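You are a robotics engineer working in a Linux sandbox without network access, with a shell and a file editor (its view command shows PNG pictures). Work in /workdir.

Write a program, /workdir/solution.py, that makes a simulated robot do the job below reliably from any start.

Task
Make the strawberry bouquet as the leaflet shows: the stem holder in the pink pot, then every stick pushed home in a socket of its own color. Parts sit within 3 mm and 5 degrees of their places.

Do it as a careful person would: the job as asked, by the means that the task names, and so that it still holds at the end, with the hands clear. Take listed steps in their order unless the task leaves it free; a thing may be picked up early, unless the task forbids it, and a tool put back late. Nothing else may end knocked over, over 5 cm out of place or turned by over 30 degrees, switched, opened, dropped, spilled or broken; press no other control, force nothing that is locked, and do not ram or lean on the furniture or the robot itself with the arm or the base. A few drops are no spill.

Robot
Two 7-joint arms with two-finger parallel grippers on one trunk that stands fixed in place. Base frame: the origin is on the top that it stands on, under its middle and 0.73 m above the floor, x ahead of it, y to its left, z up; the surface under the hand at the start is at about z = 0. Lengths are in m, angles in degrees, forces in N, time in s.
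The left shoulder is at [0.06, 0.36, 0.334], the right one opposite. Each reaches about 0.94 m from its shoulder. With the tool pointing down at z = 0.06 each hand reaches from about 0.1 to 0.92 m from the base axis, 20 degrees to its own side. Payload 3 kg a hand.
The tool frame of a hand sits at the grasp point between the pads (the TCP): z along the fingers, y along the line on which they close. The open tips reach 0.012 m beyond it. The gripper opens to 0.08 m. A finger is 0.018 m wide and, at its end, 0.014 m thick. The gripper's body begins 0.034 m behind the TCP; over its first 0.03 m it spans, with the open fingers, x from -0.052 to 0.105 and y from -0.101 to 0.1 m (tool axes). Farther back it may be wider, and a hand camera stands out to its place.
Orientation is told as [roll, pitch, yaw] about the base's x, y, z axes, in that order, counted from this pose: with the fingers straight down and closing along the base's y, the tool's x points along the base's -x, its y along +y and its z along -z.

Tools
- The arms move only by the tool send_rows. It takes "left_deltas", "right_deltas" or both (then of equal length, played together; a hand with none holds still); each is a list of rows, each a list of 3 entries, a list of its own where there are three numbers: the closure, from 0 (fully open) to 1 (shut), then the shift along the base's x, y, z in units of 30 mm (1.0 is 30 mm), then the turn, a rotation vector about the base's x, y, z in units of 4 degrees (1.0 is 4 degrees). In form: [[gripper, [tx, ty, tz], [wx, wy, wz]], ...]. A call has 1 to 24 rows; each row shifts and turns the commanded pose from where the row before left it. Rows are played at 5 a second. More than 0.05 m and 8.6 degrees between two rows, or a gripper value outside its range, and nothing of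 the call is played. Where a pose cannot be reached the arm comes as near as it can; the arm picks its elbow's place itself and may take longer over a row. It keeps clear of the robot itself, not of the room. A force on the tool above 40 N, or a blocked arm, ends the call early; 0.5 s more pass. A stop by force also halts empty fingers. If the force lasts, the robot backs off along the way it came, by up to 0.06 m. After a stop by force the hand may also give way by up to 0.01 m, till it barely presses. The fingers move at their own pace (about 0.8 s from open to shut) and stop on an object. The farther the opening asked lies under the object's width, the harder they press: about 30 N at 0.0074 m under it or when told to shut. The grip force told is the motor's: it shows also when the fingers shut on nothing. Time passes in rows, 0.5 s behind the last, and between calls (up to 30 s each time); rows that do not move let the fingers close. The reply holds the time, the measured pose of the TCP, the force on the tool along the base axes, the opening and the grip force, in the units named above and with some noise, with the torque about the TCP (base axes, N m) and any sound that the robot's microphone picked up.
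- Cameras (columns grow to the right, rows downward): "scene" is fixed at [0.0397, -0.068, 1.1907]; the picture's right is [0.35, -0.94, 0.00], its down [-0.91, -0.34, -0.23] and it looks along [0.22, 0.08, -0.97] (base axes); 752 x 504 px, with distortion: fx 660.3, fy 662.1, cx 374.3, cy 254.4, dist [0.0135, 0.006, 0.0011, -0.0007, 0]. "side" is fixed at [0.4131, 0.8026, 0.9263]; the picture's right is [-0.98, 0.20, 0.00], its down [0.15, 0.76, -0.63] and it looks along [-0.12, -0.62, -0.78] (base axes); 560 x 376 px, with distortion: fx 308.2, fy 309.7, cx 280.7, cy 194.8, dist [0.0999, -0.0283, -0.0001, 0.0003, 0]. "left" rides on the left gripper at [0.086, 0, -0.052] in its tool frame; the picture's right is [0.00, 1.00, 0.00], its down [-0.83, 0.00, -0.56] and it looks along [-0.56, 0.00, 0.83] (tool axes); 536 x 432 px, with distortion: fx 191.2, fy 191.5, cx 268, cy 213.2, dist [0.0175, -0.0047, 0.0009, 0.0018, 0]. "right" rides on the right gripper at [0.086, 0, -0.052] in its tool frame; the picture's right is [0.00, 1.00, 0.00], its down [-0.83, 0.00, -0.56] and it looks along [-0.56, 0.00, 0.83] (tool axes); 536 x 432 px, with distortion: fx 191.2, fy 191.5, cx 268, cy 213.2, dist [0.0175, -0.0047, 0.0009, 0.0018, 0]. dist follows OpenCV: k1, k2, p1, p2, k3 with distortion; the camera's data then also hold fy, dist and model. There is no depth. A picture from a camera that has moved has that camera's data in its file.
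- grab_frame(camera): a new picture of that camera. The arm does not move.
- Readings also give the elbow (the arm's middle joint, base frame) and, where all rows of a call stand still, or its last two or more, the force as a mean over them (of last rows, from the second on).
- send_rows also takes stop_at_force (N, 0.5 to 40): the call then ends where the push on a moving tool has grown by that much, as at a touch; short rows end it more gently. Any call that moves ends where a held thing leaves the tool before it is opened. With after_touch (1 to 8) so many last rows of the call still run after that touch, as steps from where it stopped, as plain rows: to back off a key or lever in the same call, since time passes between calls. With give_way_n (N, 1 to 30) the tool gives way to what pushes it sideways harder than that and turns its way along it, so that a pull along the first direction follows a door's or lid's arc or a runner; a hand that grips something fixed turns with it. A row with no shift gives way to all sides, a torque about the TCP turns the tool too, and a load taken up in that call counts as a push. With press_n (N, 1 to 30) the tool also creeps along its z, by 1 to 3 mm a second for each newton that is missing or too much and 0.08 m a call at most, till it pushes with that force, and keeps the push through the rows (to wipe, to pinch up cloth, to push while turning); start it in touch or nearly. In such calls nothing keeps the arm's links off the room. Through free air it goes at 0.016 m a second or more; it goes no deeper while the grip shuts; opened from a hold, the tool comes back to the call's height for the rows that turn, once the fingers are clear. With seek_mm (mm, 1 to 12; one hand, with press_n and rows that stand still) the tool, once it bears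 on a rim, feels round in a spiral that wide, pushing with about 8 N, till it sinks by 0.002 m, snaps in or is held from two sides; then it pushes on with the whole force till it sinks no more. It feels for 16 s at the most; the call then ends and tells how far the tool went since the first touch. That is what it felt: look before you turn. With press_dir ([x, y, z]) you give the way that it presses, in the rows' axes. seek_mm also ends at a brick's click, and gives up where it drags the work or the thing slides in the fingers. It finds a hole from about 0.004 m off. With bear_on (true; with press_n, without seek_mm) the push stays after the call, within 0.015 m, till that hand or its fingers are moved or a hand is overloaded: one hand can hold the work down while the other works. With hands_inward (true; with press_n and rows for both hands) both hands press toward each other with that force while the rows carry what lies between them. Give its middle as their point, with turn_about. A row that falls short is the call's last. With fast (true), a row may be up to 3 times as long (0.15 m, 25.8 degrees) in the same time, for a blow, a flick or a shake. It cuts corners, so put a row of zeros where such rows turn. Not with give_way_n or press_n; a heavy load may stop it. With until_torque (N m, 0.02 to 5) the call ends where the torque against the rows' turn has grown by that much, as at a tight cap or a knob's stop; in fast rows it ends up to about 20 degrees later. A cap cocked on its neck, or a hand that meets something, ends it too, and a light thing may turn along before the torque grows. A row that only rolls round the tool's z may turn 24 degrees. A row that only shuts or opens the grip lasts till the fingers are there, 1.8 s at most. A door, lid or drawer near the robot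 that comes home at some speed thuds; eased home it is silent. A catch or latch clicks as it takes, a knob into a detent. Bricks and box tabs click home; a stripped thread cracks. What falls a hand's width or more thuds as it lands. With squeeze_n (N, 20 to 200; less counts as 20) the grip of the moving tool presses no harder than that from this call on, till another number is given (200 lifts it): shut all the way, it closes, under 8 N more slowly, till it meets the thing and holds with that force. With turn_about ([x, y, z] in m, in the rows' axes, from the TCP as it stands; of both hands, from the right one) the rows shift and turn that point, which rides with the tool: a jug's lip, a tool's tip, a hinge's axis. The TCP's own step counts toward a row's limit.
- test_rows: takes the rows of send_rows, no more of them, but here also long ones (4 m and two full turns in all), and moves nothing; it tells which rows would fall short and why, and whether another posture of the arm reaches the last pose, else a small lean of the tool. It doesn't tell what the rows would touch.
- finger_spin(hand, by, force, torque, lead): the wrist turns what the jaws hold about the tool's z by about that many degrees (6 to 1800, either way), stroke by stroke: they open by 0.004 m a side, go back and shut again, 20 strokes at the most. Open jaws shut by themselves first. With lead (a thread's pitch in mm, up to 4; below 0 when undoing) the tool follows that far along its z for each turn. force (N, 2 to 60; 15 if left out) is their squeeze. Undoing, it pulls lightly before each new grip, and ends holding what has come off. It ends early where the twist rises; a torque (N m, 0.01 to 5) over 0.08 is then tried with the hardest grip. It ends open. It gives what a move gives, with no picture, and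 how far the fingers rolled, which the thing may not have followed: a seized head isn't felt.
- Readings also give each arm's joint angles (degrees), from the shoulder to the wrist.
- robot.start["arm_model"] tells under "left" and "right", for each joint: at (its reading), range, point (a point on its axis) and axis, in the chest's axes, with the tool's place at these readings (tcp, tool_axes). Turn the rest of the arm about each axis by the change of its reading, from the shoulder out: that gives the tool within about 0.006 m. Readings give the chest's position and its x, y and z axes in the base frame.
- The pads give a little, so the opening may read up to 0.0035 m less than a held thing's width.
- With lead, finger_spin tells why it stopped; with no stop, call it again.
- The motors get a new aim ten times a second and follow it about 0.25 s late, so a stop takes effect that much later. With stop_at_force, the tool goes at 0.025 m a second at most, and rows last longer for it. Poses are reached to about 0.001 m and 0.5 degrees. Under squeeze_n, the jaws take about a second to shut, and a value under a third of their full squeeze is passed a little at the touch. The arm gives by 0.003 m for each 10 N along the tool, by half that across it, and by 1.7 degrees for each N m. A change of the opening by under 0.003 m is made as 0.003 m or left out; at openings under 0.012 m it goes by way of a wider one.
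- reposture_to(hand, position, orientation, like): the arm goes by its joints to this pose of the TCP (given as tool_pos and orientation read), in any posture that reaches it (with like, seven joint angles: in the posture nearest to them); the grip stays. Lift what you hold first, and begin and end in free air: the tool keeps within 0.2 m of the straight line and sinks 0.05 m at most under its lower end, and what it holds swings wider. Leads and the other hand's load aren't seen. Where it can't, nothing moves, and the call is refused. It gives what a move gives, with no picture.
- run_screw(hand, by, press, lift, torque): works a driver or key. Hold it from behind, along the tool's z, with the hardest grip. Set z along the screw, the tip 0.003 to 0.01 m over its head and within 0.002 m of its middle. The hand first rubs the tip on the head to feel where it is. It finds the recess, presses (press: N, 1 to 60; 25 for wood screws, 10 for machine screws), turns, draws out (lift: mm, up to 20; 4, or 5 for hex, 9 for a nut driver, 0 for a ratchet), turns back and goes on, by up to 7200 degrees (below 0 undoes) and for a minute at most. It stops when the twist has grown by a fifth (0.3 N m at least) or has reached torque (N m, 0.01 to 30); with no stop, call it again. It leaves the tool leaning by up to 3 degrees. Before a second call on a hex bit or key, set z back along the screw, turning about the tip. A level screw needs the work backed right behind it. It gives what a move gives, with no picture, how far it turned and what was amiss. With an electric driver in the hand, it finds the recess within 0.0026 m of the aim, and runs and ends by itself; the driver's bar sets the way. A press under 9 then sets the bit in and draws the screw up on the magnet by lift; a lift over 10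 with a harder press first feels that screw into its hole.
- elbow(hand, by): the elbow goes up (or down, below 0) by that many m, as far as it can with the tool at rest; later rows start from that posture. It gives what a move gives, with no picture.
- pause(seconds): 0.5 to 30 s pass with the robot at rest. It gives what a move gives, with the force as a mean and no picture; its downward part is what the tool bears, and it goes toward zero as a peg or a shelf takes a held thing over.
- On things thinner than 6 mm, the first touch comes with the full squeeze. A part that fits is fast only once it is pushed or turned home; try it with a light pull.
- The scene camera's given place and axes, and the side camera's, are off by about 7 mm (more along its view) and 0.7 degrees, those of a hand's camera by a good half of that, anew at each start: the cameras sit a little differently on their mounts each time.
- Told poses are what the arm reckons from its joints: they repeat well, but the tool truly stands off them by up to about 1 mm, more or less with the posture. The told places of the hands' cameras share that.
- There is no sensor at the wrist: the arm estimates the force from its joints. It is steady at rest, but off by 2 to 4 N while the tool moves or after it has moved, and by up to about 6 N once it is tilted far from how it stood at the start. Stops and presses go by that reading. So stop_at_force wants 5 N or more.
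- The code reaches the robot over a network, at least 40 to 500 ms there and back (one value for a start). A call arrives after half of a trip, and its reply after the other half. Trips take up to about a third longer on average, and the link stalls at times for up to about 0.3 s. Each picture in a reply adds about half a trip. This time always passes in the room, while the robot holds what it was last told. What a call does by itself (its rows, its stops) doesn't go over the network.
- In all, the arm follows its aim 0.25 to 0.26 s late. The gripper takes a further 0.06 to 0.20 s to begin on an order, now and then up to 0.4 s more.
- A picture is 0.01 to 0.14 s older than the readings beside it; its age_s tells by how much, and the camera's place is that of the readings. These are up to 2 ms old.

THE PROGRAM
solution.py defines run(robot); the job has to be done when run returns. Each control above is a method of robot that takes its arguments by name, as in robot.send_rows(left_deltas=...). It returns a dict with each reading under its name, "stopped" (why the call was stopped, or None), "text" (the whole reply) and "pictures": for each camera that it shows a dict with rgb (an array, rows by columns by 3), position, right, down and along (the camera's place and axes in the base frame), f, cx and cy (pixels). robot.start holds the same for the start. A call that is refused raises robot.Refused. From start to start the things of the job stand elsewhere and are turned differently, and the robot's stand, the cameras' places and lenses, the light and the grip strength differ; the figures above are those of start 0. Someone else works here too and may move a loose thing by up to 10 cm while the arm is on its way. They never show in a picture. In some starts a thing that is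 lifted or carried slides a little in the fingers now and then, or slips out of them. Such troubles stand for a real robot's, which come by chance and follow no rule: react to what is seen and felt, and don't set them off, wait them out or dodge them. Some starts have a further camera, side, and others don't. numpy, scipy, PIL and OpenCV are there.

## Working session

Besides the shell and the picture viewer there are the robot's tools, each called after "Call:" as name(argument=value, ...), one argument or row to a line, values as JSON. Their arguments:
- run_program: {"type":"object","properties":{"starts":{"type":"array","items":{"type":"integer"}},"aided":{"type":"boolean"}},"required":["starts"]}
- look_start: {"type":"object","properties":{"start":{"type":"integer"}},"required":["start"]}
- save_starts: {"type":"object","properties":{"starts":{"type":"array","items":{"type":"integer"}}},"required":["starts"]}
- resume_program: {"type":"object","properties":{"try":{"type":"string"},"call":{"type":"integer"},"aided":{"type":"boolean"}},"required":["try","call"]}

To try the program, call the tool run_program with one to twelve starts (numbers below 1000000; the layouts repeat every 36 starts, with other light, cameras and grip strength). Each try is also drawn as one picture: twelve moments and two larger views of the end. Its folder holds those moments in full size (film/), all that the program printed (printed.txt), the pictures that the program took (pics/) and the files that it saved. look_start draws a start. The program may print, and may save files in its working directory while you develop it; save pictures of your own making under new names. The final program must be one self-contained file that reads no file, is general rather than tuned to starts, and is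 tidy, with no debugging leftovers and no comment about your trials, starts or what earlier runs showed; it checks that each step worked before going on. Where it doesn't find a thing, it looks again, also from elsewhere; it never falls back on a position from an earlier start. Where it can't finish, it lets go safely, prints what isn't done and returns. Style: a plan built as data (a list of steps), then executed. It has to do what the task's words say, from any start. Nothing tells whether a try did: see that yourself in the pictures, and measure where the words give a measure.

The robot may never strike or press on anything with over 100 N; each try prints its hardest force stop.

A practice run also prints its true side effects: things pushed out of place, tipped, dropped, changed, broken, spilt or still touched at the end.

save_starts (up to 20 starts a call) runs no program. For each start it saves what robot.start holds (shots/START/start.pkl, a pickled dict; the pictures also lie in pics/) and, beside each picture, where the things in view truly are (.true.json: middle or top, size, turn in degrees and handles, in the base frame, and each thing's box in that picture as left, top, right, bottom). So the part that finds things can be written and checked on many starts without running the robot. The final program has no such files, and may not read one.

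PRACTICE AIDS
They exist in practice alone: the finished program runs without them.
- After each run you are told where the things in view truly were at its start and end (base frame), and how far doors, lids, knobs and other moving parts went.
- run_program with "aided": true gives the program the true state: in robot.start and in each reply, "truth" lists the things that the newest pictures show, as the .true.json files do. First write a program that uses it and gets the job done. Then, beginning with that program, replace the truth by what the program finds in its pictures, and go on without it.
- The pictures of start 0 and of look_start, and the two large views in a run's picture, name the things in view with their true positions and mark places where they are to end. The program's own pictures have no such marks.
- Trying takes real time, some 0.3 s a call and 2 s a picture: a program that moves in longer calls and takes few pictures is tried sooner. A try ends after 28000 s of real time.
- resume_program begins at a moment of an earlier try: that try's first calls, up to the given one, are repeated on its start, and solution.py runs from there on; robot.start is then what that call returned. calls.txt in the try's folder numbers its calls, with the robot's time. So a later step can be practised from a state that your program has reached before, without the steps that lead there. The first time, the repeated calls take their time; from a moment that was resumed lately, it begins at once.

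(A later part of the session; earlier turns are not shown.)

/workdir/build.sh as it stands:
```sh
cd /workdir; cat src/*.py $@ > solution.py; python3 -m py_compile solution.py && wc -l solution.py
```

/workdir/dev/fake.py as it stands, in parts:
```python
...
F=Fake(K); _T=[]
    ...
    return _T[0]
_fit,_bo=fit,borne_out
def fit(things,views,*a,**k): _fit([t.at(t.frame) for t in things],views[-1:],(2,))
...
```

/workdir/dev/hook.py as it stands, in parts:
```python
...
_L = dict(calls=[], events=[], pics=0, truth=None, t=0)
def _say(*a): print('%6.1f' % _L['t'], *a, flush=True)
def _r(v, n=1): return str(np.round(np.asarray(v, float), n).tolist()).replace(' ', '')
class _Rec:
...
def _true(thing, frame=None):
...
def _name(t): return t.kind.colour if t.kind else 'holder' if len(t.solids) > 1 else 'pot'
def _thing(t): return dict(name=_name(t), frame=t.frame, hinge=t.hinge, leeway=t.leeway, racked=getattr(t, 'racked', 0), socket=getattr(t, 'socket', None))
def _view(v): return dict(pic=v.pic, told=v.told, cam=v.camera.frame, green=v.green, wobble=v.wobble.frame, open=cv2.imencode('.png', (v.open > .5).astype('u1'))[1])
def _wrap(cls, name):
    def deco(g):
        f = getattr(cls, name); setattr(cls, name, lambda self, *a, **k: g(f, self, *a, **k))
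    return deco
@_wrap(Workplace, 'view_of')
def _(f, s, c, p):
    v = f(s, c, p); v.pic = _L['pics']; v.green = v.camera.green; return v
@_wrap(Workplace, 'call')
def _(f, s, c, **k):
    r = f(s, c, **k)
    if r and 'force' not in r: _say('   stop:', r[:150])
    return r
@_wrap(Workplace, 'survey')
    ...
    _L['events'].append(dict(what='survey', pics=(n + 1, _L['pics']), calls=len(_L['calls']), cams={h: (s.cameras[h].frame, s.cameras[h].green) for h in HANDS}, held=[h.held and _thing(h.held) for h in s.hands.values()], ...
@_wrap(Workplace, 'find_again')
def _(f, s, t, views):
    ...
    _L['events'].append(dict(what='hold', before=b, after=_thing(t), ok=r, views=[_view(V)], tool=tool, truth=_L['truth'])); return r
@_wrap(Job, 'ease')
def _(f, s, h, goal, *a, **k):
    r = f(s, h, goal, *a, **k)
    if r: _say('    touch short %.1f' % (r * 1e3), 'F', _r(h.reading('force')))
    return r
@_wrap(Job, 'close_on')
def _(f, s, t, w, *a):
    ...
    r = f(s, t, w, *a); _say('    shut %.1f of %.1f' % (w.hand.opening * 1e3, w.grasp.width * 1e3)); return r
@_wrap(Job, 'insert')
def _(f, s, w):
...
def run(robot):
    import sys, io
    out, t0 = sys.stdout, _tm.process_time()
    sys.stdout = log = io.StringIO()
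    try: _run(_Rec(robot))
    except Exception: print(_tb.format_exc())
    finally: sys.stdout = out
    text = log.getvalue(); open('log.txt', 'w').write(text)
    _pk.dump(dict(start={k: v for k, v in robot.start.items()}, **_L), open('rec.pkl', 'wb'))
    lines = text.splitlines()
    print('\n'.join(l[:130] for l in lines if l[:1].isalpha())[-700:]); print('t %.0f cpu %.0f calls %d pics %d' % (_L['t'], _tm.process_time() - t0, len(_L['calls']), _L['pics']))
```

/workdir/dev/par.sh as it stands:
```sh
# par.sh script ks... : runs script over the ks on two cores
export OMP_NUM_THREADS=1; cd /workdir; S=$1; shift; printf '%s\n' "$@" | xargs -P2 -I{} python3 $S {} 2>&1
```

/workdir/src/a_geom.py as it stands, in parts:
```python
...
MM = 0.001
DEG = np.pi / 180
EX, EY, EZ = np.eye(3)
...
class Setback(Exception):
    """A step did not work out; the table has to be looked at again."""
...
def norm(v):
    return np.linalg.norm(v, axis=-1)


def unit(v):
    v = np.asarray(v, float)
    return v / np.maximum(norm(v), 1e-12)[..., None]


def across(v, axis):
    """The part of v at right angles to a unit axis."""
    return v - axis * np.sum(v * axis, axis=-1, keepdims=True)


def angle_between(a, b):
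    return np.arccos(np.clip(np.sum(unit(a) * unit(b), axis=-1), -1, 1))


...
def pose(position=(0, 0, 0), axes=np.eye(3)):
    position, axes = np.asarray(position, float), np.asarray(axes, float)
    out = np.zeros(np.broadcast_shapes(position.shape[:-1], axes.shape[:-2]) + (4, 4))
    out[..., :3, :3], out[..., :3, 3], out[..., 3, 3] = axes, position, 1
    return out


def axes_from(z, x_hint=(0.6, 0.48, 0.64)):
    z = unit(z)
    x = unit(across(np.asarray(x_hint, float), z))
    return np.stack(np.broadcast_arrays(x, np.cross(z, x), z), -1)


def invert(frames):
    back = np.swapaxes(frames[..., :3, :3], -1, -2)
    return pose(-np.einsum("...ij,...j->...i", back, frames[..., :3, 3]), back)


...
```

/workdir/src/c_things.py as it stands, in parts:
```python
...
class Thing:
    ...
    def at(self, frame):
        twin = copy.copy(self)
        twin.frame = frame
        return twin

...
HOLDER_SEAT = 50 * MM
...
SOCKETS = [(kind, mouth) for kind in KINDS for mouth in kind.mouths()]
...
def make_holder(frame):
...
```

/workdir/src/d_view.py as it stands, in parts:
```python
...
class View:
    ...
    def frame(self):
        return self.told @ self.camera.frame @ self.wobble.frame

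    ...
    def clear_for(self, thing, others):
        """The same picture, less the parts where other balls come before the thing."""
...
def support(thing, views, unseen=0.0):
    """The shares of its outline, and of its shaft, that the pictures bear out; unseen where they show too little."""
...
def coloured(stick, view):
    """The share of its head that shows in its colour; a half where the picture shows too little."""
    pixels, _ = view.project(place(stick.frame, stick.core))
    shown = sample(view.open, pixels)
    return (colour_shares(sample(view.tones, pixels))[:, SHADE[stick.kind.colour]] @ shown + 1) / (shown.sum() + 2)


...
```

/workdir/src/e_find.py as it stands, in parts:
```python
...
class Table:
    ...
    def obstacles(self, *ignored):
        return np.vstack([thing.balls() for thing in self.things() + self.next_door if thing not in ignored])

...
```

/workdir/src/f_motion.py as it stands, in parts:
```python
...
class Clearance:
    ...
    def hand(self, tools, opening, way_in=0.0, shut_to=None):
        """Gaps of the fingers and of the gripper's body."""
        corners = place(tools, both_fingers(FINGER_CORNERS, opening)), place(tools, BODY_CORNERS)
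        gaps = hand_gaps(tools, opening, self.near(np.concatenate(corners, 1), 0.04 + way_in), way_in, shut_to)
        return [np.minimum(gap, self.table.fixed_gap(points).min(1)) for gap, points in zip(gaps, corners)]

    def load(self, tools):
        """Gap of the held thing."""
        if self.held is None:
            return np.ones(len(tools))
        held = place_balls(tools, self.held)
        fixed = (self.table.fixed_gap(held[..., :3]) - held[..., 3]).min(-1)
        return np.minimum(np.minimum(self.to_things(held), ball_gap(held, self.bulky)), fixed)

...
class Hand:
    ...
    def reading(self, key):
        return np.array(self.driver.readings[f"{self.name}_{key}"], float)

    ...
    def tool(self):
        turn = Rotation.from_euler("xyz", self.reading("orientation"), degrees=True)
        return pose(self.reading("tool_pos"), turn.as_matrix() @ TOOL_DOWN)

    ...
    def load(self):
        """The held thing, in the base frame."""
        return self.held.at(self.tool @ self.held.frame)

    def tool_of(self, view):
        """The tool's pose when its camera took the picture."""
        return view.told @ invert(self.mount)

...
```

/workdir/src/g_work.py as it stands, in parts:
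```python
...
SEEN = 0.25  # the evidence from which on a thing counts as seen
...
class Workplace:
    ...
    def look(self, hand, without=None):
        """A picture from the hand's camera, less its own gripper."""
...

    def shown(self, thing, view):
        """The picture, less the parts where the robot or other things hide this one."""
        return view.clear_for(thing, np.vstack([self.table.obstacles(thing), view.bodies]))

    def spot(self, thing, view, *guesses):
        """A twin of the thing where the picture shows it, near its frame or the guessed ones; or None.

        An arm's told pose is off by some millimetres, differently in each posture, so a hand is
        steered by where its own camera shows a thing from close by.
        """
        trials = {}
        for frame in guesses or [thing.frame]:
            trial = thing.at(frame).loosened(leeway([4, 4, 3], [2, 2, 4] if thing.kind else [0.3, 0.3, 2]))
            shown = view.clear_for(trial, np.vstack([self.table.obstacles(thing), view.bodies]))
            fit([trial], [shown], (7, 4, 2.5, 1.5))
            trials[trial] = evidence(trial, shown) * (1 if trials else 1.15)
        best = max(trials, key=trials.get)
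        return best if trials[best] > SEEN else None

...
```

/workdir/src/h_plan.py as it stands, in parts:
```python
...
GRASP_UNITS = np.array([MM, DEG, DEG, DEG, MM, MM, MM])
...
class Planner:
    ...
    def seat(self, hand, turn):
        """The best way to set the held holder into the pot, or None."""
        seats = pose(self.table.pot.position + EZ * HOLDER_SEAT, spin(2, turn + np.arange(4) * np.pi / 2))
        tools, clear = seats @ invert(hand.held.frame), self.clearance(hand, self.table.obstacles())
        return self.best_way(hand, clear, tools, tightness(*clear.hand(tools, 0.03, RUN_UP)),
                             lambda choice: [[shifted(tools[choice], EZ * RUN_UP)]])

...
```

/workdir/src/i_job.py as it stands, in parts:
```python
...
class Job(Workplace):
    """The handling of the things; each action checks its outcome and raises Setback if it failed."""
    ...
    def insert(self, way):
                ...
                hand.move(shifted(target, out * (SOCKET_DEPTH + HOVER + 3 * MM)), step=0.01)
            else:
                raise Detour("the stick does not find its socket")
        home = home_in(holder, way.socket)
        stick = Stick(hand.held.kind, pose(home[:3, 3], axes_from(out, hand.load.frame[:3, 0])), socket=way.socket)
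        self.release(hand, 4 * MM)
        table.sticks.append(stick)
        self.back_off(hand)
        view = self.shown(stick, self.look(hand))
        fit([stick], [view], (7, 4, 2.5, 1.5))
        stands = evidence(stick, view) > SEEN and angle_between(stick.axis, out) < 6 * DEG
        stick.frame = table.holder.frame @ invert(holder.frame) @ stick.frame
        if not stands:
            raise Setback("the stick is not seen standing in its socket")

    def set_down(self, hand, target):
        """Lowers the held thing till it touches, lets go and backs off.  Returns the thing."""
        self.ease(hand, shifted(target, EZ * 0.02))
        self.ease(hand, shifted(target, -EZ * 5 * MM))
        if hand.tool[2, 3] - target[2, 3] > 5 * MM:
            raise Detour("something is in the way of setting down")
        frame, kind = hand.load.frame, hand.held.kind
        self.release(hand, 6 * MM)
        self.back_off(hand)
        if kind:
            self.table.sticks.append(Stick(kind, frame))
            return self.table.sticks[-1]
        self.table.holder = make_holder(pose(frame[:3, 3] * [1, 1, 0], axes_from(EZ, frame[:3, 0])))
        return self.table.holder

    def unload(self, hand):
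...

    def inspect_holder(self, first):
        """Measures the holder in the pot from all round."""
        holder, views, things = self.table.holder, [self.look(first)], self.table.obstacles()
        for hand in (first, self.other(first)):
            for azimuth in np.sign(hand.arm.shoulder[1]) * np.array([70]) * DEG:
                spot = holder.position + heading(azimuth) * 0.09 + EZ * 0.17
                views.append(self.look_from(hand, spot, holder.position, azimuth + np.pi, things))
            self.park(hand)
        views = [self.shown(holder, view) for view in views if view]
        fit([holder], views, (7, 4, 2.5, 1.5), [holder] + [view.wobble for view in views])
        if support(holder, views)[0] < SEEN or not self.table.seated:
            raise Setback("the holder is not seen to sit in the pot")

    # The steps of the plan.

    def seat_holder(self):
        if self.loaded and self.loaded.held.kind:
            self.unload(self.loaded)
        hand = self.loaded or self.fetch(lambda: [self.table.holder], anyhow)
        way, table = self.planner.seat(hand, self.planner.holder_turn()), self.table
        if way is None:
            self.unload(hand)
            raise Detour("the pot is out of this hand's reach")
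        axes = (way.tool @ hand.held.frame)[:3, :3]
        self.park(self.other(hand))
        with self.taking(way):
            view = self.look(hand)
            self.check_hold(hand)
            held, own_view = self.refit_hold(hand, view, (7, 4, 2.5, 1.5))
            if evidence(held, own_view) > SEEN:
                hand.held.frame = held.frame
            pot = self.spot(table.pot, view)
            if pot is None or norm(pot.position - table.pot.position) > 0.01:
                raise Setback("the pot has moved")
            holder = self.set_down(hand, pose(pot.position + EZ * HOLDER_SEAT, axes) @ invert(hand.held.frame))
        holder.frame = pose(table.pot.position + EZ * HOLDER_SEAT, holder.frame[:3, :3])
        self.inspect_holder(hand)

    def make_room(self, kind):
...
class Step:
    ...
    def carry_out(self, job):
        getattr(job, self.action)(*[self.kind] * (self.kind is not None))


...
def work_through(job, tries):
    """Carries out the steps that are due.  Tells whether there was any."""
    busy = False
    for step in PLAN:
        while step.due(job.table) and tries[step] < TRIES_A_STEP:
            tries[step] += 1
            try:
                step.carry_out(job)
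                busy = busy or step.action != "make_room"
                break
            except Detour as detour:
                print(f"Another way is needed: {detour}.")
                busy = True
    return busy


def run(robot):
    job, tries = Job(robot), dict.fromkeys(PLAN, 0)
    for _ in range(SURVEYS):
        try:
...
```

```bash
cd /workdir && python3 - <<'E'
def sub(f,a,b):
    s=open(f).read(); assert s.count(a)==1,(f,a,s.count(a)); open(f,'w').write(s.replace(a,b))
f='src/i_job.py'
s=open(f).read(); a=s.index('    def inspect_holder'); b=s.index('    # The steps of the plan.'); open(f,'w').write(s[:a]+s[b:])
sub(f,'''            holder = self.set_down(hand, pose(pot.position + EZ * HOLDER_SEAT, axes) @ invert(hand.held.frame))
        holder.frame = pose(table.pot.position + EZ * HOLDER_SEAT, holder.frame[:3, :3])
        self.inspect_holder(hand)
''','''            seat = pose(pot.position + EZ * HOLDER_SEAT, axes)
            self.set_down(hand, seat @ invert(hand.held.frame))
        seen = self.spot(table.holder, self.look(hand), seat)
        if seen is None or norm(seen.position - seat[:3, 3]) > 6 * MM:
            raise Setback("the holder is not seen to sit in the pot")
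        table.holder.frame = pose(table.pot.position + EZ * HOLDER_SEAT, axes_from(EZ, seen.frame[:3, 0]))
''')
sub(f,'''lets go and backs off.  Returns the thing."""''','''lets go and backs off."""''')
sub(f,'''            return self.table.sticks[-1]
        self.table.holder = make_holder(pose(frame[:3, 3] * [1, 1, 0], axes_from(EZ, frame[:3, 0])))
        return self.table.holder
''','''        else:
            self.table.holder = make_holder(frame)
''')
sub(f,'''            try:
                step.carry_out(job)
                busy = busy or step.action != "make_room"
                break
            except Detour as detour:
                print(f"Another way is needed: {detour}.")
                busy = True
''','''            busy = True
            try:
                step.carry_out(job)
                break
            except Detour as detour:
                print(f"Another way is needed: {detour}.")
''')
sub(f,'''        view = self.shown(stick, self.look(hand))
        fit([stick], [view], (7, 4, 2.5, 1.5))
        stands = evidence(stick, view) > SEEN and angle_between(stick.axis, out) < 6 * DEG
        stick.frame''','''        stands = self.stands(stick, self.look(hand))
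        stick.frame''')
sub('src/g_work.py','''    def shown(self, thing, view):
        """The picture, less the parts where the robot or other things hide this one."""
        return view.clear_for(thing, np.vstack([self.table.obstacles(thing), view.bodies]))
''','''    def shown(self, thing, view, twin=None):
        """The picture, less the parts where the robot or other things hide this one."""
        return view.clear_for(twin or thing, np.vstack([self.table.obstacles(thing), view.bodies]))

    def stands(self, stick, view):
        """Fits a stick that was just pushed home to the picture, and tells if it leans no more than its socket allows."""
        view, upright = self.shown(stick, view), stick.axis
        fit([stick], [view], (7, 4, 2.5, 1.5))
        return evidence(stick, view) > SEEN and angle_between(stick.axis, upright) < 6 * DEG
''')
sub('src/g_work.py','view.clear_for(trial, np.vstack([self.table.obstacles(thing), view.bodies]))','self.shown(thing, view, trial)')
h=open('dev/hook.py').read()
a=h.index("@_wrap(Workplace, 'view_of')"); b=h.index("@_wrap(Workplace, 'call')")
h=h[:a]+'''@_wrap(Workplace, 'look')
def _(f, s, *a, **k):
    v = f(s, *a, **k); v.pic = _L['pics']; v.green = v.camera.green; return v
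def _ev(t, v): return 'ev %.2f %s' % (evidence(t, v), _r([*support(t, [v], .5), coloured(t, v)] if t.kind else [], 2))
'''+h[b:]
h=h.replace("""    if r and 'force' not in r: _say('   stop:', r[:150])
""","""    if r and 'force' not in r: _say('   stop:', r[:150]); _L['events'].append(dict(what='stop', call=c, args=k, calls=len(_L['calls']), text=r))
""")
a=h.index("@_wrap(Workplace, 'find_again')"); b=h.index("@_wrap(Job, 'ease')")
h=h[:a]+'''@_wrap(Workplace, 'spot')
def _(f, s, t, view, *g):
    b = t.at(g[0]) if g else t; r = f(s, t, view, *g); x = r or b; V = s.shown(t, view, x)
    _say('    see#%d' % view.pic, _name(t), '' if r else 'NOT SEEN', _ev(x, V), 'd', _r((x.position - b.position) * 1e3), '%.0fdeg' % (angle_between(x.axis, b.axis) / DEG), _true(x))
    _L['events'].append(dict(what='find', before=_thing(b), after=_thing(x), ok=bool(r), views=[_view(V)], truth=_L['truth'])); return r
@_wrap(Workplace, 'stands')
def _(f, s, t, view):
    b = t.at(t.frame); V = s.shown(t, view); r = f(s, t, view)
    _say('    stands#%d' % view.pic, r, _ev(t, V), 'lean %.1f' % (angle_between(t.axis, b.axis) / DEG), _true(t))
    _L['events'].append(dict(what='find', before=_thing(b), after=_thing(t), ok=bool(r), views=[_view(V)], truth=_L['truth'])); return r
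@_wrap(Workplace, 'refit_hold')
def _(f, s, h, view, re):
    b = h.held; tool = h.tool_of(view); t, V = f(s, h, view, re)
    _say('    hold#%d' % view.pic, 'was %.2f' % evidence(b, V), _ev(t, V), *(('at', _r(t.position * 1e3), 'tip', _r(t.tip * 1e3), _true(t, tool @ t.frame)) if len(re) > 3 else ()), *(('dtip', _r((t.tip - b.tip) * 1e3), 'TIP' if shows_tip(V, t) else '') if t.kind else ()))
    _L['events'].append(dict(what='hold', before=_thing(b), after=_thing(t), views=[_view(V)], tool=tool, truth=_L['truth'])); return t, V
@_wrap(Job, 'take_aim')
def _(f, s, w, holder, far):
    r = f(s, w, holder, far); m = r[0].frame @ SOCKETS[w.socket][1]; d = w.hand.load.tip - m[:3, 3]; x = unit(across(w.hand.tool[:3, 0], m[:3, 2]))
    if not far: _say('    off', _r(np.array([d @ x, d @ np.cross(m[:3, 2], x), d @ m[:3, 2]]) * 1e3), 'ang %.1f' % (angle_between(w.hand.load.axis, m[:3, 2]) / DEG))
    return r
'''+h[b:]
a=h.index("@_wrap(Job, 'close_on')"); b=h.index("@_wrap(Job, 'insert')")
h=h[:a]+'''def _grasp(what, w, t): _say(what, w.hand.name, _name(t), _r(t.position, 3), 'set', _r(w.grasp.settings / GRASP_UNITS, 0).replace('.0', ''), 'cost %.1f' % w.cost, 'exit', w.exit and len(w.exit), 'call', len(_L['calls']))
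@_wrap(Job, 'pick')
def _(f, s, w):
    _grasp('  PICK', w, w.thing); return f(s, w)
@_wrap(Job, 'close_on')
def _(f, s, w, seen):
    if not w.exit: _grasp('  TAKE', w, w.thing)
    r = f(s, w, seen); _say('    shut %.1f of %.1f' % (w.hand.opening * 1e3, w.grasp.width * 1e3)); return r
'''+h[b:]
h=h.replace("_say('    touch short %.1f' % (r * 1e3), 'F', _r(h.reading('force')))","_say('    touch short %.1f' % (r * 1e3))")
h=h.replace("def _r(v, n=1): return str(np.round(np.asarray(v, float), n).tolist()).replace(' ', '')","def _r(v, n=1): return str((np.round(np.asarray(v, float), n) + 0).tolist()).replace(' ', '').replace('0.', '.' if n > 1 else '0.')")
h=h.replace("print('%6.1f' % _L['t'], *a, flush=True)","print('%d' % _L['t'], *a, flush=True)")
h=h.replace("l[:130] for l in lines if l[:1].isalpha())[-700:]","l[:110] for l in lines if l[:1].isalpha())[-600:]")
open('dev/hook.py','w').write(h)
h=open('dev/fake.py').read()
a=h.index('_fit,_bo=')
h=h[:a]+'''_fit,_evi,_st=fit,evidence,shows_tip
def fit(things,views,*a,**k): _fit([t.at(t.frame) for t in things],views[-1:],(2,))
def evidence(t,v): _evi(t,v); return .6
def shows_tip(v,t): _st(v,t); return True
_co=Job.close_on
def co(s,w,*a): F.want=float(w.grasp.width)-.001; return _co(s,w,*a)
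Job.close_on=co
run(F)
'''
open('dev/fake.py','w').write(h)
E
bash build.sh dev/hook.py && time bash dev/par.sh dev/fake.py 0 3 2>&1 | cut -c1-200
```

```text
2366 solution.py
Traceback (most recent call last):
AttributeError: 'Thing' object has no attribute 'tip'
t 32 cpu 3 calls 48 pics 16
Traceback (most recent call last):
AttributeError: 'Thing' object has no attribute 'tip'
t 35 cpu 4 calls 51 pics 16
real	0m4.168s
user	0m6.901s
sys	0m0.396s
```

```bash
cd /workdir && sed -i "s/'tip', _r(t.tip \* 1e3), _true/'tip', _r(t.tip * 1e3 if t.kind else t.axis * 57), _true/" dev/hook.py && bash build.sh dev/hook.py && time bash dev/par.sh dev/fake.py 0 3 2>&1 | cut -c1-200; tail -5 /tmp/fake0/log.txt | cut -c1-200
```

```text
2366 solution.py

t 395 cpu 37 calls 521 pics 126
NOFOLLOW
t 387 cpu 48 calls 511 pics 124
363     hold#111 was 0.60 ev 0.60 [.05,.11,.05] dtip [0.0,0.0,0.0] TIP
363     see#111 holder  ev 0.60 [] d [0.0,0.0,0.0] 0deg 
363     off [0.0,0.0,5.0] ang 0.0
367     stands#112 True ev 0.60 [.06,.5,.1] lean 0.0 
395 SURVEY pics 113-126 sticks 17 loose 0 planted 17 seated True
real	0m48.778s
user	1m25.001s
sys	0m0.706s
```

Call:
run_program(
  starts=[6,3],
  aided=true,
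)

```text
start 6: the program ran to its end; ended at 826 s after 496 calls; force stops 0; side effects: posy pink1 is still touched; picture: runs/015_start6/film.png
truly, at the start (base frame, m): pink pot middle [0.324, -0.036, 0.038], turned -85.0 degrees; stem holder middle [0.449, 0.11, 0.028], turned -90.0 degrees; gold strawberry skewer middle [0.329, -0.29, 0.077], turned 121.0 degrees; white strawberry skewer middle [0.204, -0.163, 0.022], turned -25.0 degrees; white strawberry skewer middle [0.27, -0.291, 0.077], turned 18.0 degrees; white strawberry skewer middle [0.272, -0.351, 0.077], turned -60.0 degrees; white strawberry skewer middle [0.351, -0.177, 0.026], turned 159.0 degrees; pink strawberry skewer middle [0.272, 0.331, 0.063], turned -114.0 degrees; pink strawberry skewer middle [0.272, 0.271, 0.063], turned -98.0 degrees; pink strawberry skewer middle [0.272, 0.209, 0.063], turned 148.0 degrees; pink strawberry skewer middle [0.271, 0.149, 0.063], turned -6.0 degrees; pink strawberry skewer middle [0.332, 0.329, 0.063], turned 131.0 degrees; pink strawberry skewer middle [0.396, 0.219, 0.023], turned 9.0 degrees; pink strawberry skewer middle [0.355, 0.083, 0.019], turned 145.0 degrees; pink strawberry skewer middle [0.296, 0.061, 0.023], turned -47.0 degrees; chocolate heart pick middle [0.217, -0.209, 0.006], turned -3.0 degrees
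truly, at the end (base frame, m): pink pot middle [0.323, -0.036, 0.038], turned -85.0 degrees; stem holder middle [0.323, -0.037, 0.078], turned 116.0 degrees; gold strawberry skewer middle [0.324, -0.04, 0.15], turned 153.0 degrees; white strawberry skewer middle [0.284, -0.023, 0.124], turned -167.0 degrees; white strawberry skewer middle [0.362, -0.051, 0.124], turned -34.0 degrees; white strawberry skewer middle [0.309, -0.076, 0.124], turned -164.0 degrees; white strawberry skewer middle [0.337, 0.002, 0.124], turned -168.0 degrees; pink strawberry skewer middle [0.272, 0.331, 0.063], turned -114.0 degrees; pink strawberry skewer middle [0.588, -0.343, 0.503], turned 21.0 degrees; pink strawberry skewer middle [0.253, -0.041, 0.106], turned -102.0 degrees; pink strawberry skewer middle [0.271, 0.009, 0.106], turned 88.0 degrees; pink strawberry skewer middle [0.393, -0.033, 0.106], turned 120.0 degrees; pink strawberry skewer middle [0.396, 0.219, 0.023], turned 9.0 degrees; pink strawberry skewer middle [0.355, 0.083, 0.019], turned 145.0 degrees; pink strawberry skewer middle [0.296, 0.061, 0.023], turned -47.0 degrees; chocolate heart pick middle [0.348, -0.091, 0.129], turned 29.0 degrees
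Setback: the holder is not seen to sit in the pot.
Setback: a thing has moved.
Another way is needed: the stick has slid in the fingers.
Setback: the stick in the right hand cannot be made out.
Traceback (most recent call last):
ValueError: zero-size array to reduction operation maximum which has no identity
t 826 cpu 83 calls 496 pics 136

start 3: the program ran to its end; ended at 773 s after 536 calls; force stops 0; side effects: none; picture: runs/015_start3/film.png
truly, at the start (base frame, m): pink pot middle [0.286, -0.021, 0.038], turned -16.0 degrees; stem holder middle [0.443, 0.135, 0.028], turned 91.0 degrees; gold strawberry skewer middle [0.321, -0.296, 0.077], turned 133.0 degrees; white strawberry skewer middle [0.197, -0.233, 0.022], turned 5.0 degrees; white strawberry skewer middle [0.263, -0.31, 0.077], turned 31.0 degrees; white strawberry skewer middle [0.278, -0.369, 0.077], turned -48.0 degrees; white strawberry skewer middle [0.32, -0.152, 0.022], turned -32.0 degrees; pink strawberry skewer middle [0.253, 0.333, 0.063], turned -115.0 degrees; pink strawberry skewer middle [0.255, 0.275, 0.063], turned -98.0 degrees; pink strawberry skewer middle [0.255, 0.213, 0.063], turned 147.0 degrees; pink strawberry skewer middle [0.273, 0.107, 0.023], turned 70.0 degrees; pink strawberry skewer middle [0.314, 0.334, 0.063], turned 130.0 degrees; pink strawberry skewer middle [0.372, 0.272, 0.023], turned 179.0 degrees; pink strawberry skewer middle [0.312, 0.215, 0.063], turned -84.0 degrees; pink strawberry skewer middle [0.312, 0.153, 0.063], turned -115.0 degrees; chocolate heart pick middle [0.334, -0.353, 0.084], turned 104.0 degrees
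truly, at the end (base frame, m): pink pot middle [0.286, -0.021, 0.038], turned -16.0 degrees; stem holder middle [0.285, -0.021, 0.078], turned 142.0 degrees; gold strawberry skewer middle [0.284, -0.019, 0.15], turned -29.0 degrees; white strawberry skewer middle [0.28, 0.02, 0.124], turned 78.0 degrees; white strawberry skewer middle [0.049, 0.049, 0.011], turned 63.0 degrees; white strawberry skewer middle [0.372, 0.626, 0.031], turned 88.0 degrees; white strawberry skewer middle [0.29, -0.062, 0.124], turned -86.0 degrees; pink strawberry skewer middle [0.253, 0.333, 0.063], turned -115.0 degrees; pink strawberry skewer middle [0.255, 0.275, 0.063], turned -98.0 degrees; pink strawberry skewer middle [0.255, 0.213, 0.063], turned 147.0 degrees; pink strawberry skewer middle [0.273, 0.107, 0.023], turned 70.0 degrees; pink strawberry skewer middle [0.314, 0.334, 0.063], turned 130.0 degrees; pink strawberry skewer middle [0.372, 0.272, 0.023], turned 179.0 degrees; pink strawberry skewer middle [0.312, 0.215, 0.063], turned -84.0 degrees; pink strawberry skewer middle [0.312, 0.153, 0.063], turned -115.0 degrees; chocolate heart pick middle [0.334, -0.353, 0.084], turned 104.0 degrees
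 (left hand): the held thing left the tool; the commanded pose is n
Setback: the stick in the left hand cannot be made out.
Setback: the stick is not seen standing in its socket.
Another way is needed: the stick has slid in the fingers.
Another way is needed: the stick has slid in the fingers.
Setback: the next thing is out of reach.
Setback: a thing is not where it was seen.
Setback: the next thing is out of reach.
Not done: 2 of the sockets for a white strawberry are empty.
Not done: 4 of the sockets for a chocolate heart are empty.
Not done: 8 of the sockets for a pink strawberry are empty.
t 773 cpu 84 calls 536 pics 159
```

```bash
cd /workdir; wc -l src/*.py dev/*.py; tail -40 runs/015_start6/log.txt | cut -c1-220
```

```text
   147 src/a_geom.py
   170 src/b_arm.py
   186 src/c_things.py
   313 src/d_view.py
   259 src/e_find.py
   229 src/f_motion.py
   155 src/g_work.py
   447 src/h_plan.py
   355 src/i_job.py
    38 dev/col.py
    18 dev/col2.py
    46 dev/env.py
    27 dev/ex4.py
    43 dev/ex5.py
    37 dev/fake.py
    16 dev/fake0.py
    20 dev/heads.py
    21 dev/holds.py
   105 dev/hook.py
    24 dev/rec.py
    79 dev/shapecal.py
     5 dev/show.py
    37 dev/survey0.py
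     9 dev/survey1.py
    14 dev/t_arm.py
    24 dev/t_find.py
    18 dev/t_pick.py
    18 dev/t_plant.py
    17 dev/t_plant2.py
    51 dev/t_seq.py
    15 dev/t_walls.py
    18 dev/why.py
  2961 total
741     see#117 holder  ev 0.30 [] d [-1.8,1.4,2.4] 0deg err [-2.1,-0.6,3.2]
741     off [1.8,1.0,1.6] ang 0.3
744     touch short 3.7
749     stands#118 True ev 0.58 [.62,.5,.83] lean 2.2 err [-1.4,-1.0,2.4] tilt -2
749   PICK right pink [.271,.271,.092] set [0,-20,240,0,4,0,8] cost 0.9 exit 1 call 441
757     see#119 pink  ev 0.62 [.68,.5,.57] d [0.4,-0.9,0.8] 0deg err [-1.1,-1.2,1.5] tilt 1
762     shut 32.3 of 35.0
769     hold#120 was 0.36 ev 0.55 [.74,.16,.8] at [-0.5,-1.0,2.8] tip [-29.4,-1.0,83.4] err [-2.6,-2.9,1.0] tilt 0 dtip [-0.1,-0.8,0.3] 
769     hold#121 was 0.38 ev 0.58 [.76,.22,.79] at [-0.6,-1.0,2.8] tip [-29.4,-2.3,83.5] err [-2.1,-2.6,1.0] tilt 1 dtip [-0.1,-2.0,0.4] 
769     hold#122 was 0.36 ev 0.55 [.73,.19,.81] at [-0.5,-1.1,2.9] tip [-27.1,-2.5,84.4] err [-1.8,-1.8,0.8] tilt 1 dtip [2.2,-2.3,1.2] 
Setback: the stick in the right hand cannot be made out.
825 SURVEY pics 123-136 sticks 15 loose 3 planted 11 seated True
Traceback (most recent call last):
  File "solution.py", line 2360, in run
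    try: _run(_Rec(robot))
         ~~~~^^^^^^^^^^^^^
  File "solution.py", line 2252, in run
    if not work_through(job, tries):
           ~~~~~~~~~~~~^^^^^^^^^^^^
  File "solution.py", line 2240, in work_through
    step.carry_out(job)
    ~~~~~~~~~~~~~~^^^^^
  File "solution.py", line 2223, in carry_out
    getattr(job, self.action)(*[self.kind] * (self.kind is not None))
    ~~~~~~~~~~~~~~~~~~~~~~~~~^^^^^^^^^^^^^^^^^^^^^^^^^^^^^^^^^^^^^^^^
  File "solution.py", line 2184, in plant_stick
    self.unload(self.loaded)
    ~~~~~~~~~~~^^^^^^^^^^^^^
  File "solution.py", line 2098, in unload
    way = self.planner.lay_down(hand)
  File "solution.py", line 1834, in lay_down
    room, from_pot = clear.to_things(load), norm(load[..., :2] - table.pot.position[:2]).min(1)
                     ~~~~~~~~~~~~~~~^^^^^^
  File "solution.py", line 1098, in to_things
    distance, index = self.tree.query(some[..., :3], k=2, distance_upper_bound=some[..., 3].max() + 0.07)
                                                                               ~~~~~~~~~~~~~~~~^^
ValueError: zero-size array to reduction operation maximum which has no identity
```

```bash
cd /workdir; cat src/i_job.py
```

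```text
# ---------------------------------------------------------------------------- doing things

TOUCH = 7  # N
CLOSE_LOOK = 25 * MM  # how far from a tight grasp a second picture is taken
HOVER = 5 * MM  # height of a stick's tip over its socket for the last picture
FEELERS = (0, 2 * MM, -2 * MM)  # where the tip is tried, toward the camera and away from it


class Job(Workplace):
    """The handling of the things; each action checks its outcome and raises Setback if it failed."""

    def __init__(self, robot):
        super().__init__(robot)
        self.shunned = []  # tool poses that did not work

    @property
    def planner(self):
        return Planner(self.table, self.hands, self.shunned)

    @property
    def loaded(self):
        return next((hand for hand in self.hands.values() if hand.held), None)

    @contextmanager
    def taking(self, way, posture=None, things=None):
        """Goes to the start of the way.  After a setback the hand comes back there, and the way is shunned."""
        start = None
        try:
            self.travel(way.hand, way.posture if posture is None else posture, things)
            start = way.hand.tool
            yield
        except Setback:
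            self.shunned.append(way.tool)
            if start is not None:
                way.hand.move(start, step=0.01, stop_at_force=20)
            raise

    def ease(self, hand, goal, force=TOUCH):
        """A straight move that ends at a touch.  Returns how far from the goal it ended."""
        stopped = hand.move(goal, step=5 * MM, stop_at_force=force)
        if stopped and "force" not in stopped:
            raise Setback(f"the {hand.name} hand was held up: {stopped}")
        return norm(hand.tool[:3, 3] - goal[:3, 3]) if stopped else 0.0

    def back_off(self, hand):
        """Out along the way in, and on for as long again where there is room."""
        shift = -hand.tool[:3, 2] * BACK_OFF
        twice = self.farther(hand, hand.posture, shift, 2) is not None
        hand.move(shifted(hand.tool, shift * (1 + twice)), step=0.01, stop_at_force=20)

    def farther(self, hand, posture, shift, times=1):
        """The posture after so many straight moves, if the last leads into more open room; else None."""
        trail = hand.arm.follow(posture, shifted(hand.arm.tool(posture), shift * times))
        if trail is not None:
            gaps = self.clearance(hand).free(trail[len(trail) * (times - 1) // times:])
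            if gaps.min() >= min(gaps[0] - MM, 8 * MM):
                return trail[-1]
        return None

    def check_hold(self, hand):
        if not hand.holds:
            raise Setback(f"the {hand.name} hand has lost its load")

    def release(self, hand, play):
        hand.grip(hand.opening + 2 * MM + 2 * play)
        hand.held = None

    def close_on(self, way, seen):
        """Goes in by sight and shuts the fingers.  Returns the thing's frame in the tool's."""
        hand, grasp, thing = way.hand, way.grasp, way.thing
        for distance in (CLOSE_LOOK, 0) if grasp.cost > 2 else (0,):
            if seen is None:
                raise Setback("a thing is not where it was seen")
            if not way.suits(seen):
                raise Setback("a thing has moved")
            short = self.ease(hand, backed(shifted(way.tool, way.shift_for(seen)), distance))
            if short > 3 * MM:
                raise Setback(f"the {hand.name} hand met something on its way in")
            if short:
                hand.move(backed(hand.tool, 0.7 * MM))
            if distance:
                seen = self.spot(thing, self.look(hand), seen.frame) or seen
        frame = invert(hand.tool) @ seen.frame
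        hand.grip(0, 20 if thing.kind and grasp.on_head else 200)
        if not max(grasp.width - 6 * MM, EMPTY) < hand.opening < grasp.width + 3 * MM:
            hand.grip(grasp.opening)
            raise Setback(f"the {hand.name} hand did not get hold")
        middle = place(frame @ grasp.tool, EY[None] * -grasp.settings[5])[0]
        return shifted(frame, -middle[1] * EY)

    def pick(self, way):
        hand, thing = way.hand, way.thing
        self.park(self.other(hand))
        hand.grip(min(hand.opening, way.grasp.opening))
        with self.taking(way):
            hand.grip(way.grasp.opening)
            hand.take(thing, self.close_on(way, self.spot(thing, self.look(hand))))
            self.table.remove(thing)
            start = hand.tool
            for shift in way.exit:
                if self.ease(hand, shifted(start, shift), 15) > 0.02:
                    self.ease(hand, start)
                    self.release(hand, 4 * MM)
                    raise Setback("a thing is caught where it lies")
        self.check_hold(hand)

    def hand_over(self, giver, going_on):
        ways = self.planner.hand_over(giver, going_on)
        if ways is None:
            raise Detour("the hands find no way to meet")
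        (give, take), taker, held = ways, self.other(giver), giver.held
        self.park(taker)
        with self.taking(give):
            self.check_hold(giver)
        taker.grip(take.grasp.opening)
        with self.taking(take):
            view = self.look(taker, without=giver)
            take.thing = giver.load
            turns = [giver.tool @ pose(axes=spin(1, turn)) @ held.frame for turn in np.arange(-30, 31, 5) * DEG]
            seen = self.spot(take.thing, view, take.thing.frame, *turns)
            if seen and not take.suits(seen):
                held.frame = invert(giver.tool) @ seen.frame
                raise Detour("the stick has turned in the fingers")
            frame = self.close_on(take, seen)
        self.release(giver, RELEASE)
        taker.take(held, frame)
        giver.move(backed(giver.tool), stop_at_force=20)
        self.park(giver)
        self.check_hold(taker)

    def take_aim(self, way, holder, far):
        """Looks from over the socket.  Returns the holder as seen from here, and the tool pose that puts the stick home."""
        hand = way.hand
        view = self.look(hand)
        self.check_hold(hand)
        if self.has_slid(hand, view, by_tip=far):
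            raise Detour("the stick has slid in the fingers")
        holder = self.spot(self.table.holder, view, holder.frame)
        if holder is None or norm(holder.position - self.table.holder.position) > 0.01:
            raise Setback("the holder is not where it was seen")
        home, tool = home_in(holder, way.socket), way.tool if far else hand.tool
        tilt = np.cross((tool @ hand.held.frame)[:3, 2], home[:3, 2]) * far
        axes = Rotation.from_rotvec(tilt).as_matrix() @ (tool @ hand.held.frame)[:3, :3]
        length = EZ * hand.held.kind.length
        return holder, pose(place(home, -length[None])[0], axes) @ pose(length) @ invert(hand.held.frame)

    def insert(self, way):
        """Pushes the held stick home and lets go."""
        hand, table = way.hand, self.table
        out = table.home(way.socket)[:3, 2]
        self.park(self.other(hand))
        with self.taking(way, self.farther(hand, way.posture, out * 0.03)):
            holder, target = self.take_aim(way, table.holder, far=True)
            for feeler in FEELERS:
                if self.ease(hand, shifted(target, out * (SOCKET_DEPTH + HOVER))) > 3 * MM:
                    raise Setback("the stick met something on its way to the socket")
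                holder, target = self.take_aim(way, holder, far=False)
                aim = shifted(target, feeler * unit(across(target[:3, 0], out)))
                self.ease(hand, shifted(aim, out * (SOCKET_DEPTH + HOVER - 2 * MM)))
                self.ease(hand, shifted(aim, -out * 5 * MM))
                if (hand.tool[:3, 3] - target[:3, 3]) @ out < 5 * MM:
                    break
                hand.move(shifted(target, out * (SOCKET_DEPTH + HOVER + 3 * MM)), step=0.01)
            else:
                raise Detour("the stick does not find its socket")
        home = home_in(holder, way.socket)
        stick = Stick(hand.held.kind, pose(home[:3, 3], axes_from(out, hand.load.frame[:3, 0])), socket=way.socket)
        self.release(hand, 4 * MM)
        table.sticks.append(stick)
        self.back_off(hand)
        stands = self.stands(stick, self.look(hand))
        stick.frame = table.holder.frame @ invert(holder.frame) @ stick.frame
        if not stands:
            raise Setback("the stick is not seen standing in its socket")

    def set_down(self, hand, target):
        """Lowers the held thing till it touches, lets go and backs off."""
        self.ease(hand, shifted(target, EZ * 0.02))
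        self.ease(hand, shifted(target, -EZ * 5 * MM))
        if hand.tool[2, 3] - target[2, 3] > 5 * MM:
            raise Detour("something is in the way of setting down")
        frame, kind = hand.load.frame, hand.held.kind
        self.release(hand, 6 * MM)
        self.back_off(hand)
        if kind:
            self.table.sticks.append(Stick(kind, frame))
        else:
            self.table.holder = make_holder(frame)

    def unload(self, hand):
        """Puts what the hand holds on a free spot, by way of the other hand where it must."""
        way = self.planner.lay_down(hand)
        if way is None and hand.held.kind:
            self.hand_over(hand, for_laying_down)
            way = self.planner.lay_down(self.other(hand))
        if way is None:
            raise Setback("there is no place to put a thing down")
        self.park(self.other(way.hand))
        with self.taking(way):
            self.check_hold(way.hand)
            self.set_down(way.hand, way.tool)
        self.survey()

    def deliver(self, hand):
        """Gets the held stick into a socket, changing hands where it must."""
        outlook = Outlook(self.planner, hand.held.kind)
        for _ in range(4):
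            on_head, way = norm(hand.held.position) < 25 * MM, None
            limit = min(outlook.handing_on(hand, on_head) + 3, IMPOSSIBLE)
            if on_head and angle_between(-hand.held.axis, spin(1, 7 * DEG) @ EZ) < 45 * DEG:
                self.park(self.other(hand))
                self.measure_hold(hand)
                way = self.planner.plant(hand, outlook.urgency)
            if cost_of(way) < limit:
                return self.insert(way)
            self.hand_over(hand, outlook.going_on)
            hand = self.other(hand)
        raise Detour("the stick cannot be brought to a socket")

    def clear_away(self, way):
        """Moves a stick out of the way."""
        self.pick(way)
        self.unload(way.hand)

    def fetch(self, wanted, going_on):
        """Picks up the one of wanted() that is most pressing, first clearing away what lies in the way."""
        for _ in range(4):
            if not wanted():
                raise Setback("the next thing is not in sight")
            way = self.planner.most_pressing(wanted(), going_on)
            if way:
                self.pick(way)
                return way.hand
            way = self.planner.blocker(wanted(), going_on)
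            if way is None:
                break
            self.clear_away(way)
        raise Setback("the next thing is out of reach")

    # The steps of the plan.

    def seat_holder(self):
        if self.loaded and self.loaded.held.kind:
            self.unload(self.loaded)
        hand = self.loaded or self.fetch(lambda: [self.table.holder], anyhow)
        way, table = self.planner.seat(hand, self.planner.holder_turn()), self.table
        if way is None:
            self.unload(hand)
            raise Detour("the pot is out of this hand's reach")
        axes = (way.tool @ hand.held.frame)[:3, :3]
        self.park(self.other(hand))
        with self.taking(way):
            view = self.look(hand)
            self.check_hold(hand)
            held, own_view = self.refit_hold(hand, view, (7, 4, 2.5, 1.5))
            if evidence(held, own_view) > SEEN:
                hand.held.frame = held.frame
            pot = self.spot(table.pot, view)
            if pot is None or norm(pot.position - table.pot.position) > 0.01:
                raise Setback("the pot has moved")
            seat = pose(pot.position + EZ * HOLDER_SEAT, axes)
            self.set_down(hand, seat @ invert(hand.held.frame))
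        seen = self.spot(table.holder, self.look(hand), seat)
        if seen is None or norm(seen.position - seat[:3, 3]) > 6 * MM:
            raise Setback("the holder is not seen to sit in the pot")
        table.holder.frame = pose(table.pot.position + EZ * HOLDER_SEAT, axes_from(EZ, seen.frame[:3, 0]))

    def make_room(self, kind):
        """Moves away the sticks that the bouquet would fence in once it has this kind."""
        for _ in range(3):
            way = None if self.loaded else self.planner.fenced_in(kind)
            if way is None:
                return
            self.clear_away(way)

    def plant_stick(self, kind):
        if self.loaded and self.loaded.held.kind is not kind:
            self.unload(self.loaded)
        if not self.loaded:
            outlook = Outlook(self.planner, kind)
            if not outlook.possible:
                raise Setback(f"no socket for a {kind.name} can be reached")
            self.fetch(lambda: self.table.waiting(kind), outlook.going_on)
        self.deliver(self.loaded)

    def take_stock(self):
        for hand in self.hands.values():
            if hand.held and not hand.holds:
                self.release(hand, RELEASE)
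        self.survey()

    def let_go(self):
        """Puts down whatever is still held, and takes both hands out of the way."""
        for _ in range(3):
            with suppress(Setback):
                if self.loaded:
                    self.unload(self.loaded)
                for hand in self.hands.values():
                    self.park(hand)


# ---------------------------------------------------------------------------- the plan

@dataclass(frozen=True)
class Step:
    """One line of the plan; it is due until the bouquet has this many sticks of the kind."""
    action: str
    kind: Kind = None
    count: int = 0

    def due(self, table):
        if self.kind is None:
            return not table.seated
        return table.seated and self.kind.count - len(table.free_sockets(self.kind)) < self.count

    def carry_out(self, job):
        getattr(job, self.action)(*[self.kind] * (self.kind is not None))


PLAN = [Step("seat_holder")] + [step for kind in KINDS for step in [Step("make_room", kind, 1)]
                                + [Step("plant_stick", kind, count + 1) for count in range(kind.count)]]
SURVEYS = 8
TRIES_A_STEP = 8


def work_through(job, tries):
    """Carries out the steps that are due.  Tells whether there was any."""
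    busy = False
    for step in PLAN:
        while step.due(job.table) and tries[step] < TRIES_A_STEP:
            tries[step] += 1
            busy = True
            try:
                step.carry_out(job)
                break
            except Detour as detour:
                print(f"Another way is needed: {detour}.")
    return busy


def run(robot):
    job, tries = Job(robot), dict.fromkeys(PLAN, 0)
    for _ in range(SURVEYS):
        try:
            job.take_stock()
            if not work_through(job, tries):
                break
        except Setback as setback:
            print(f"Setback: {setback}.")
    job.let_go()
    if not job.table.seated:
        print("Not done: the stem holder is not in the pot.")
    for kind in KINDS:
        if job.table.free_sockets(kind):
            print(f"Not done: {len(job.table.free_sockets(kind))} of the sockets for a {kind.name} are empty.")
```

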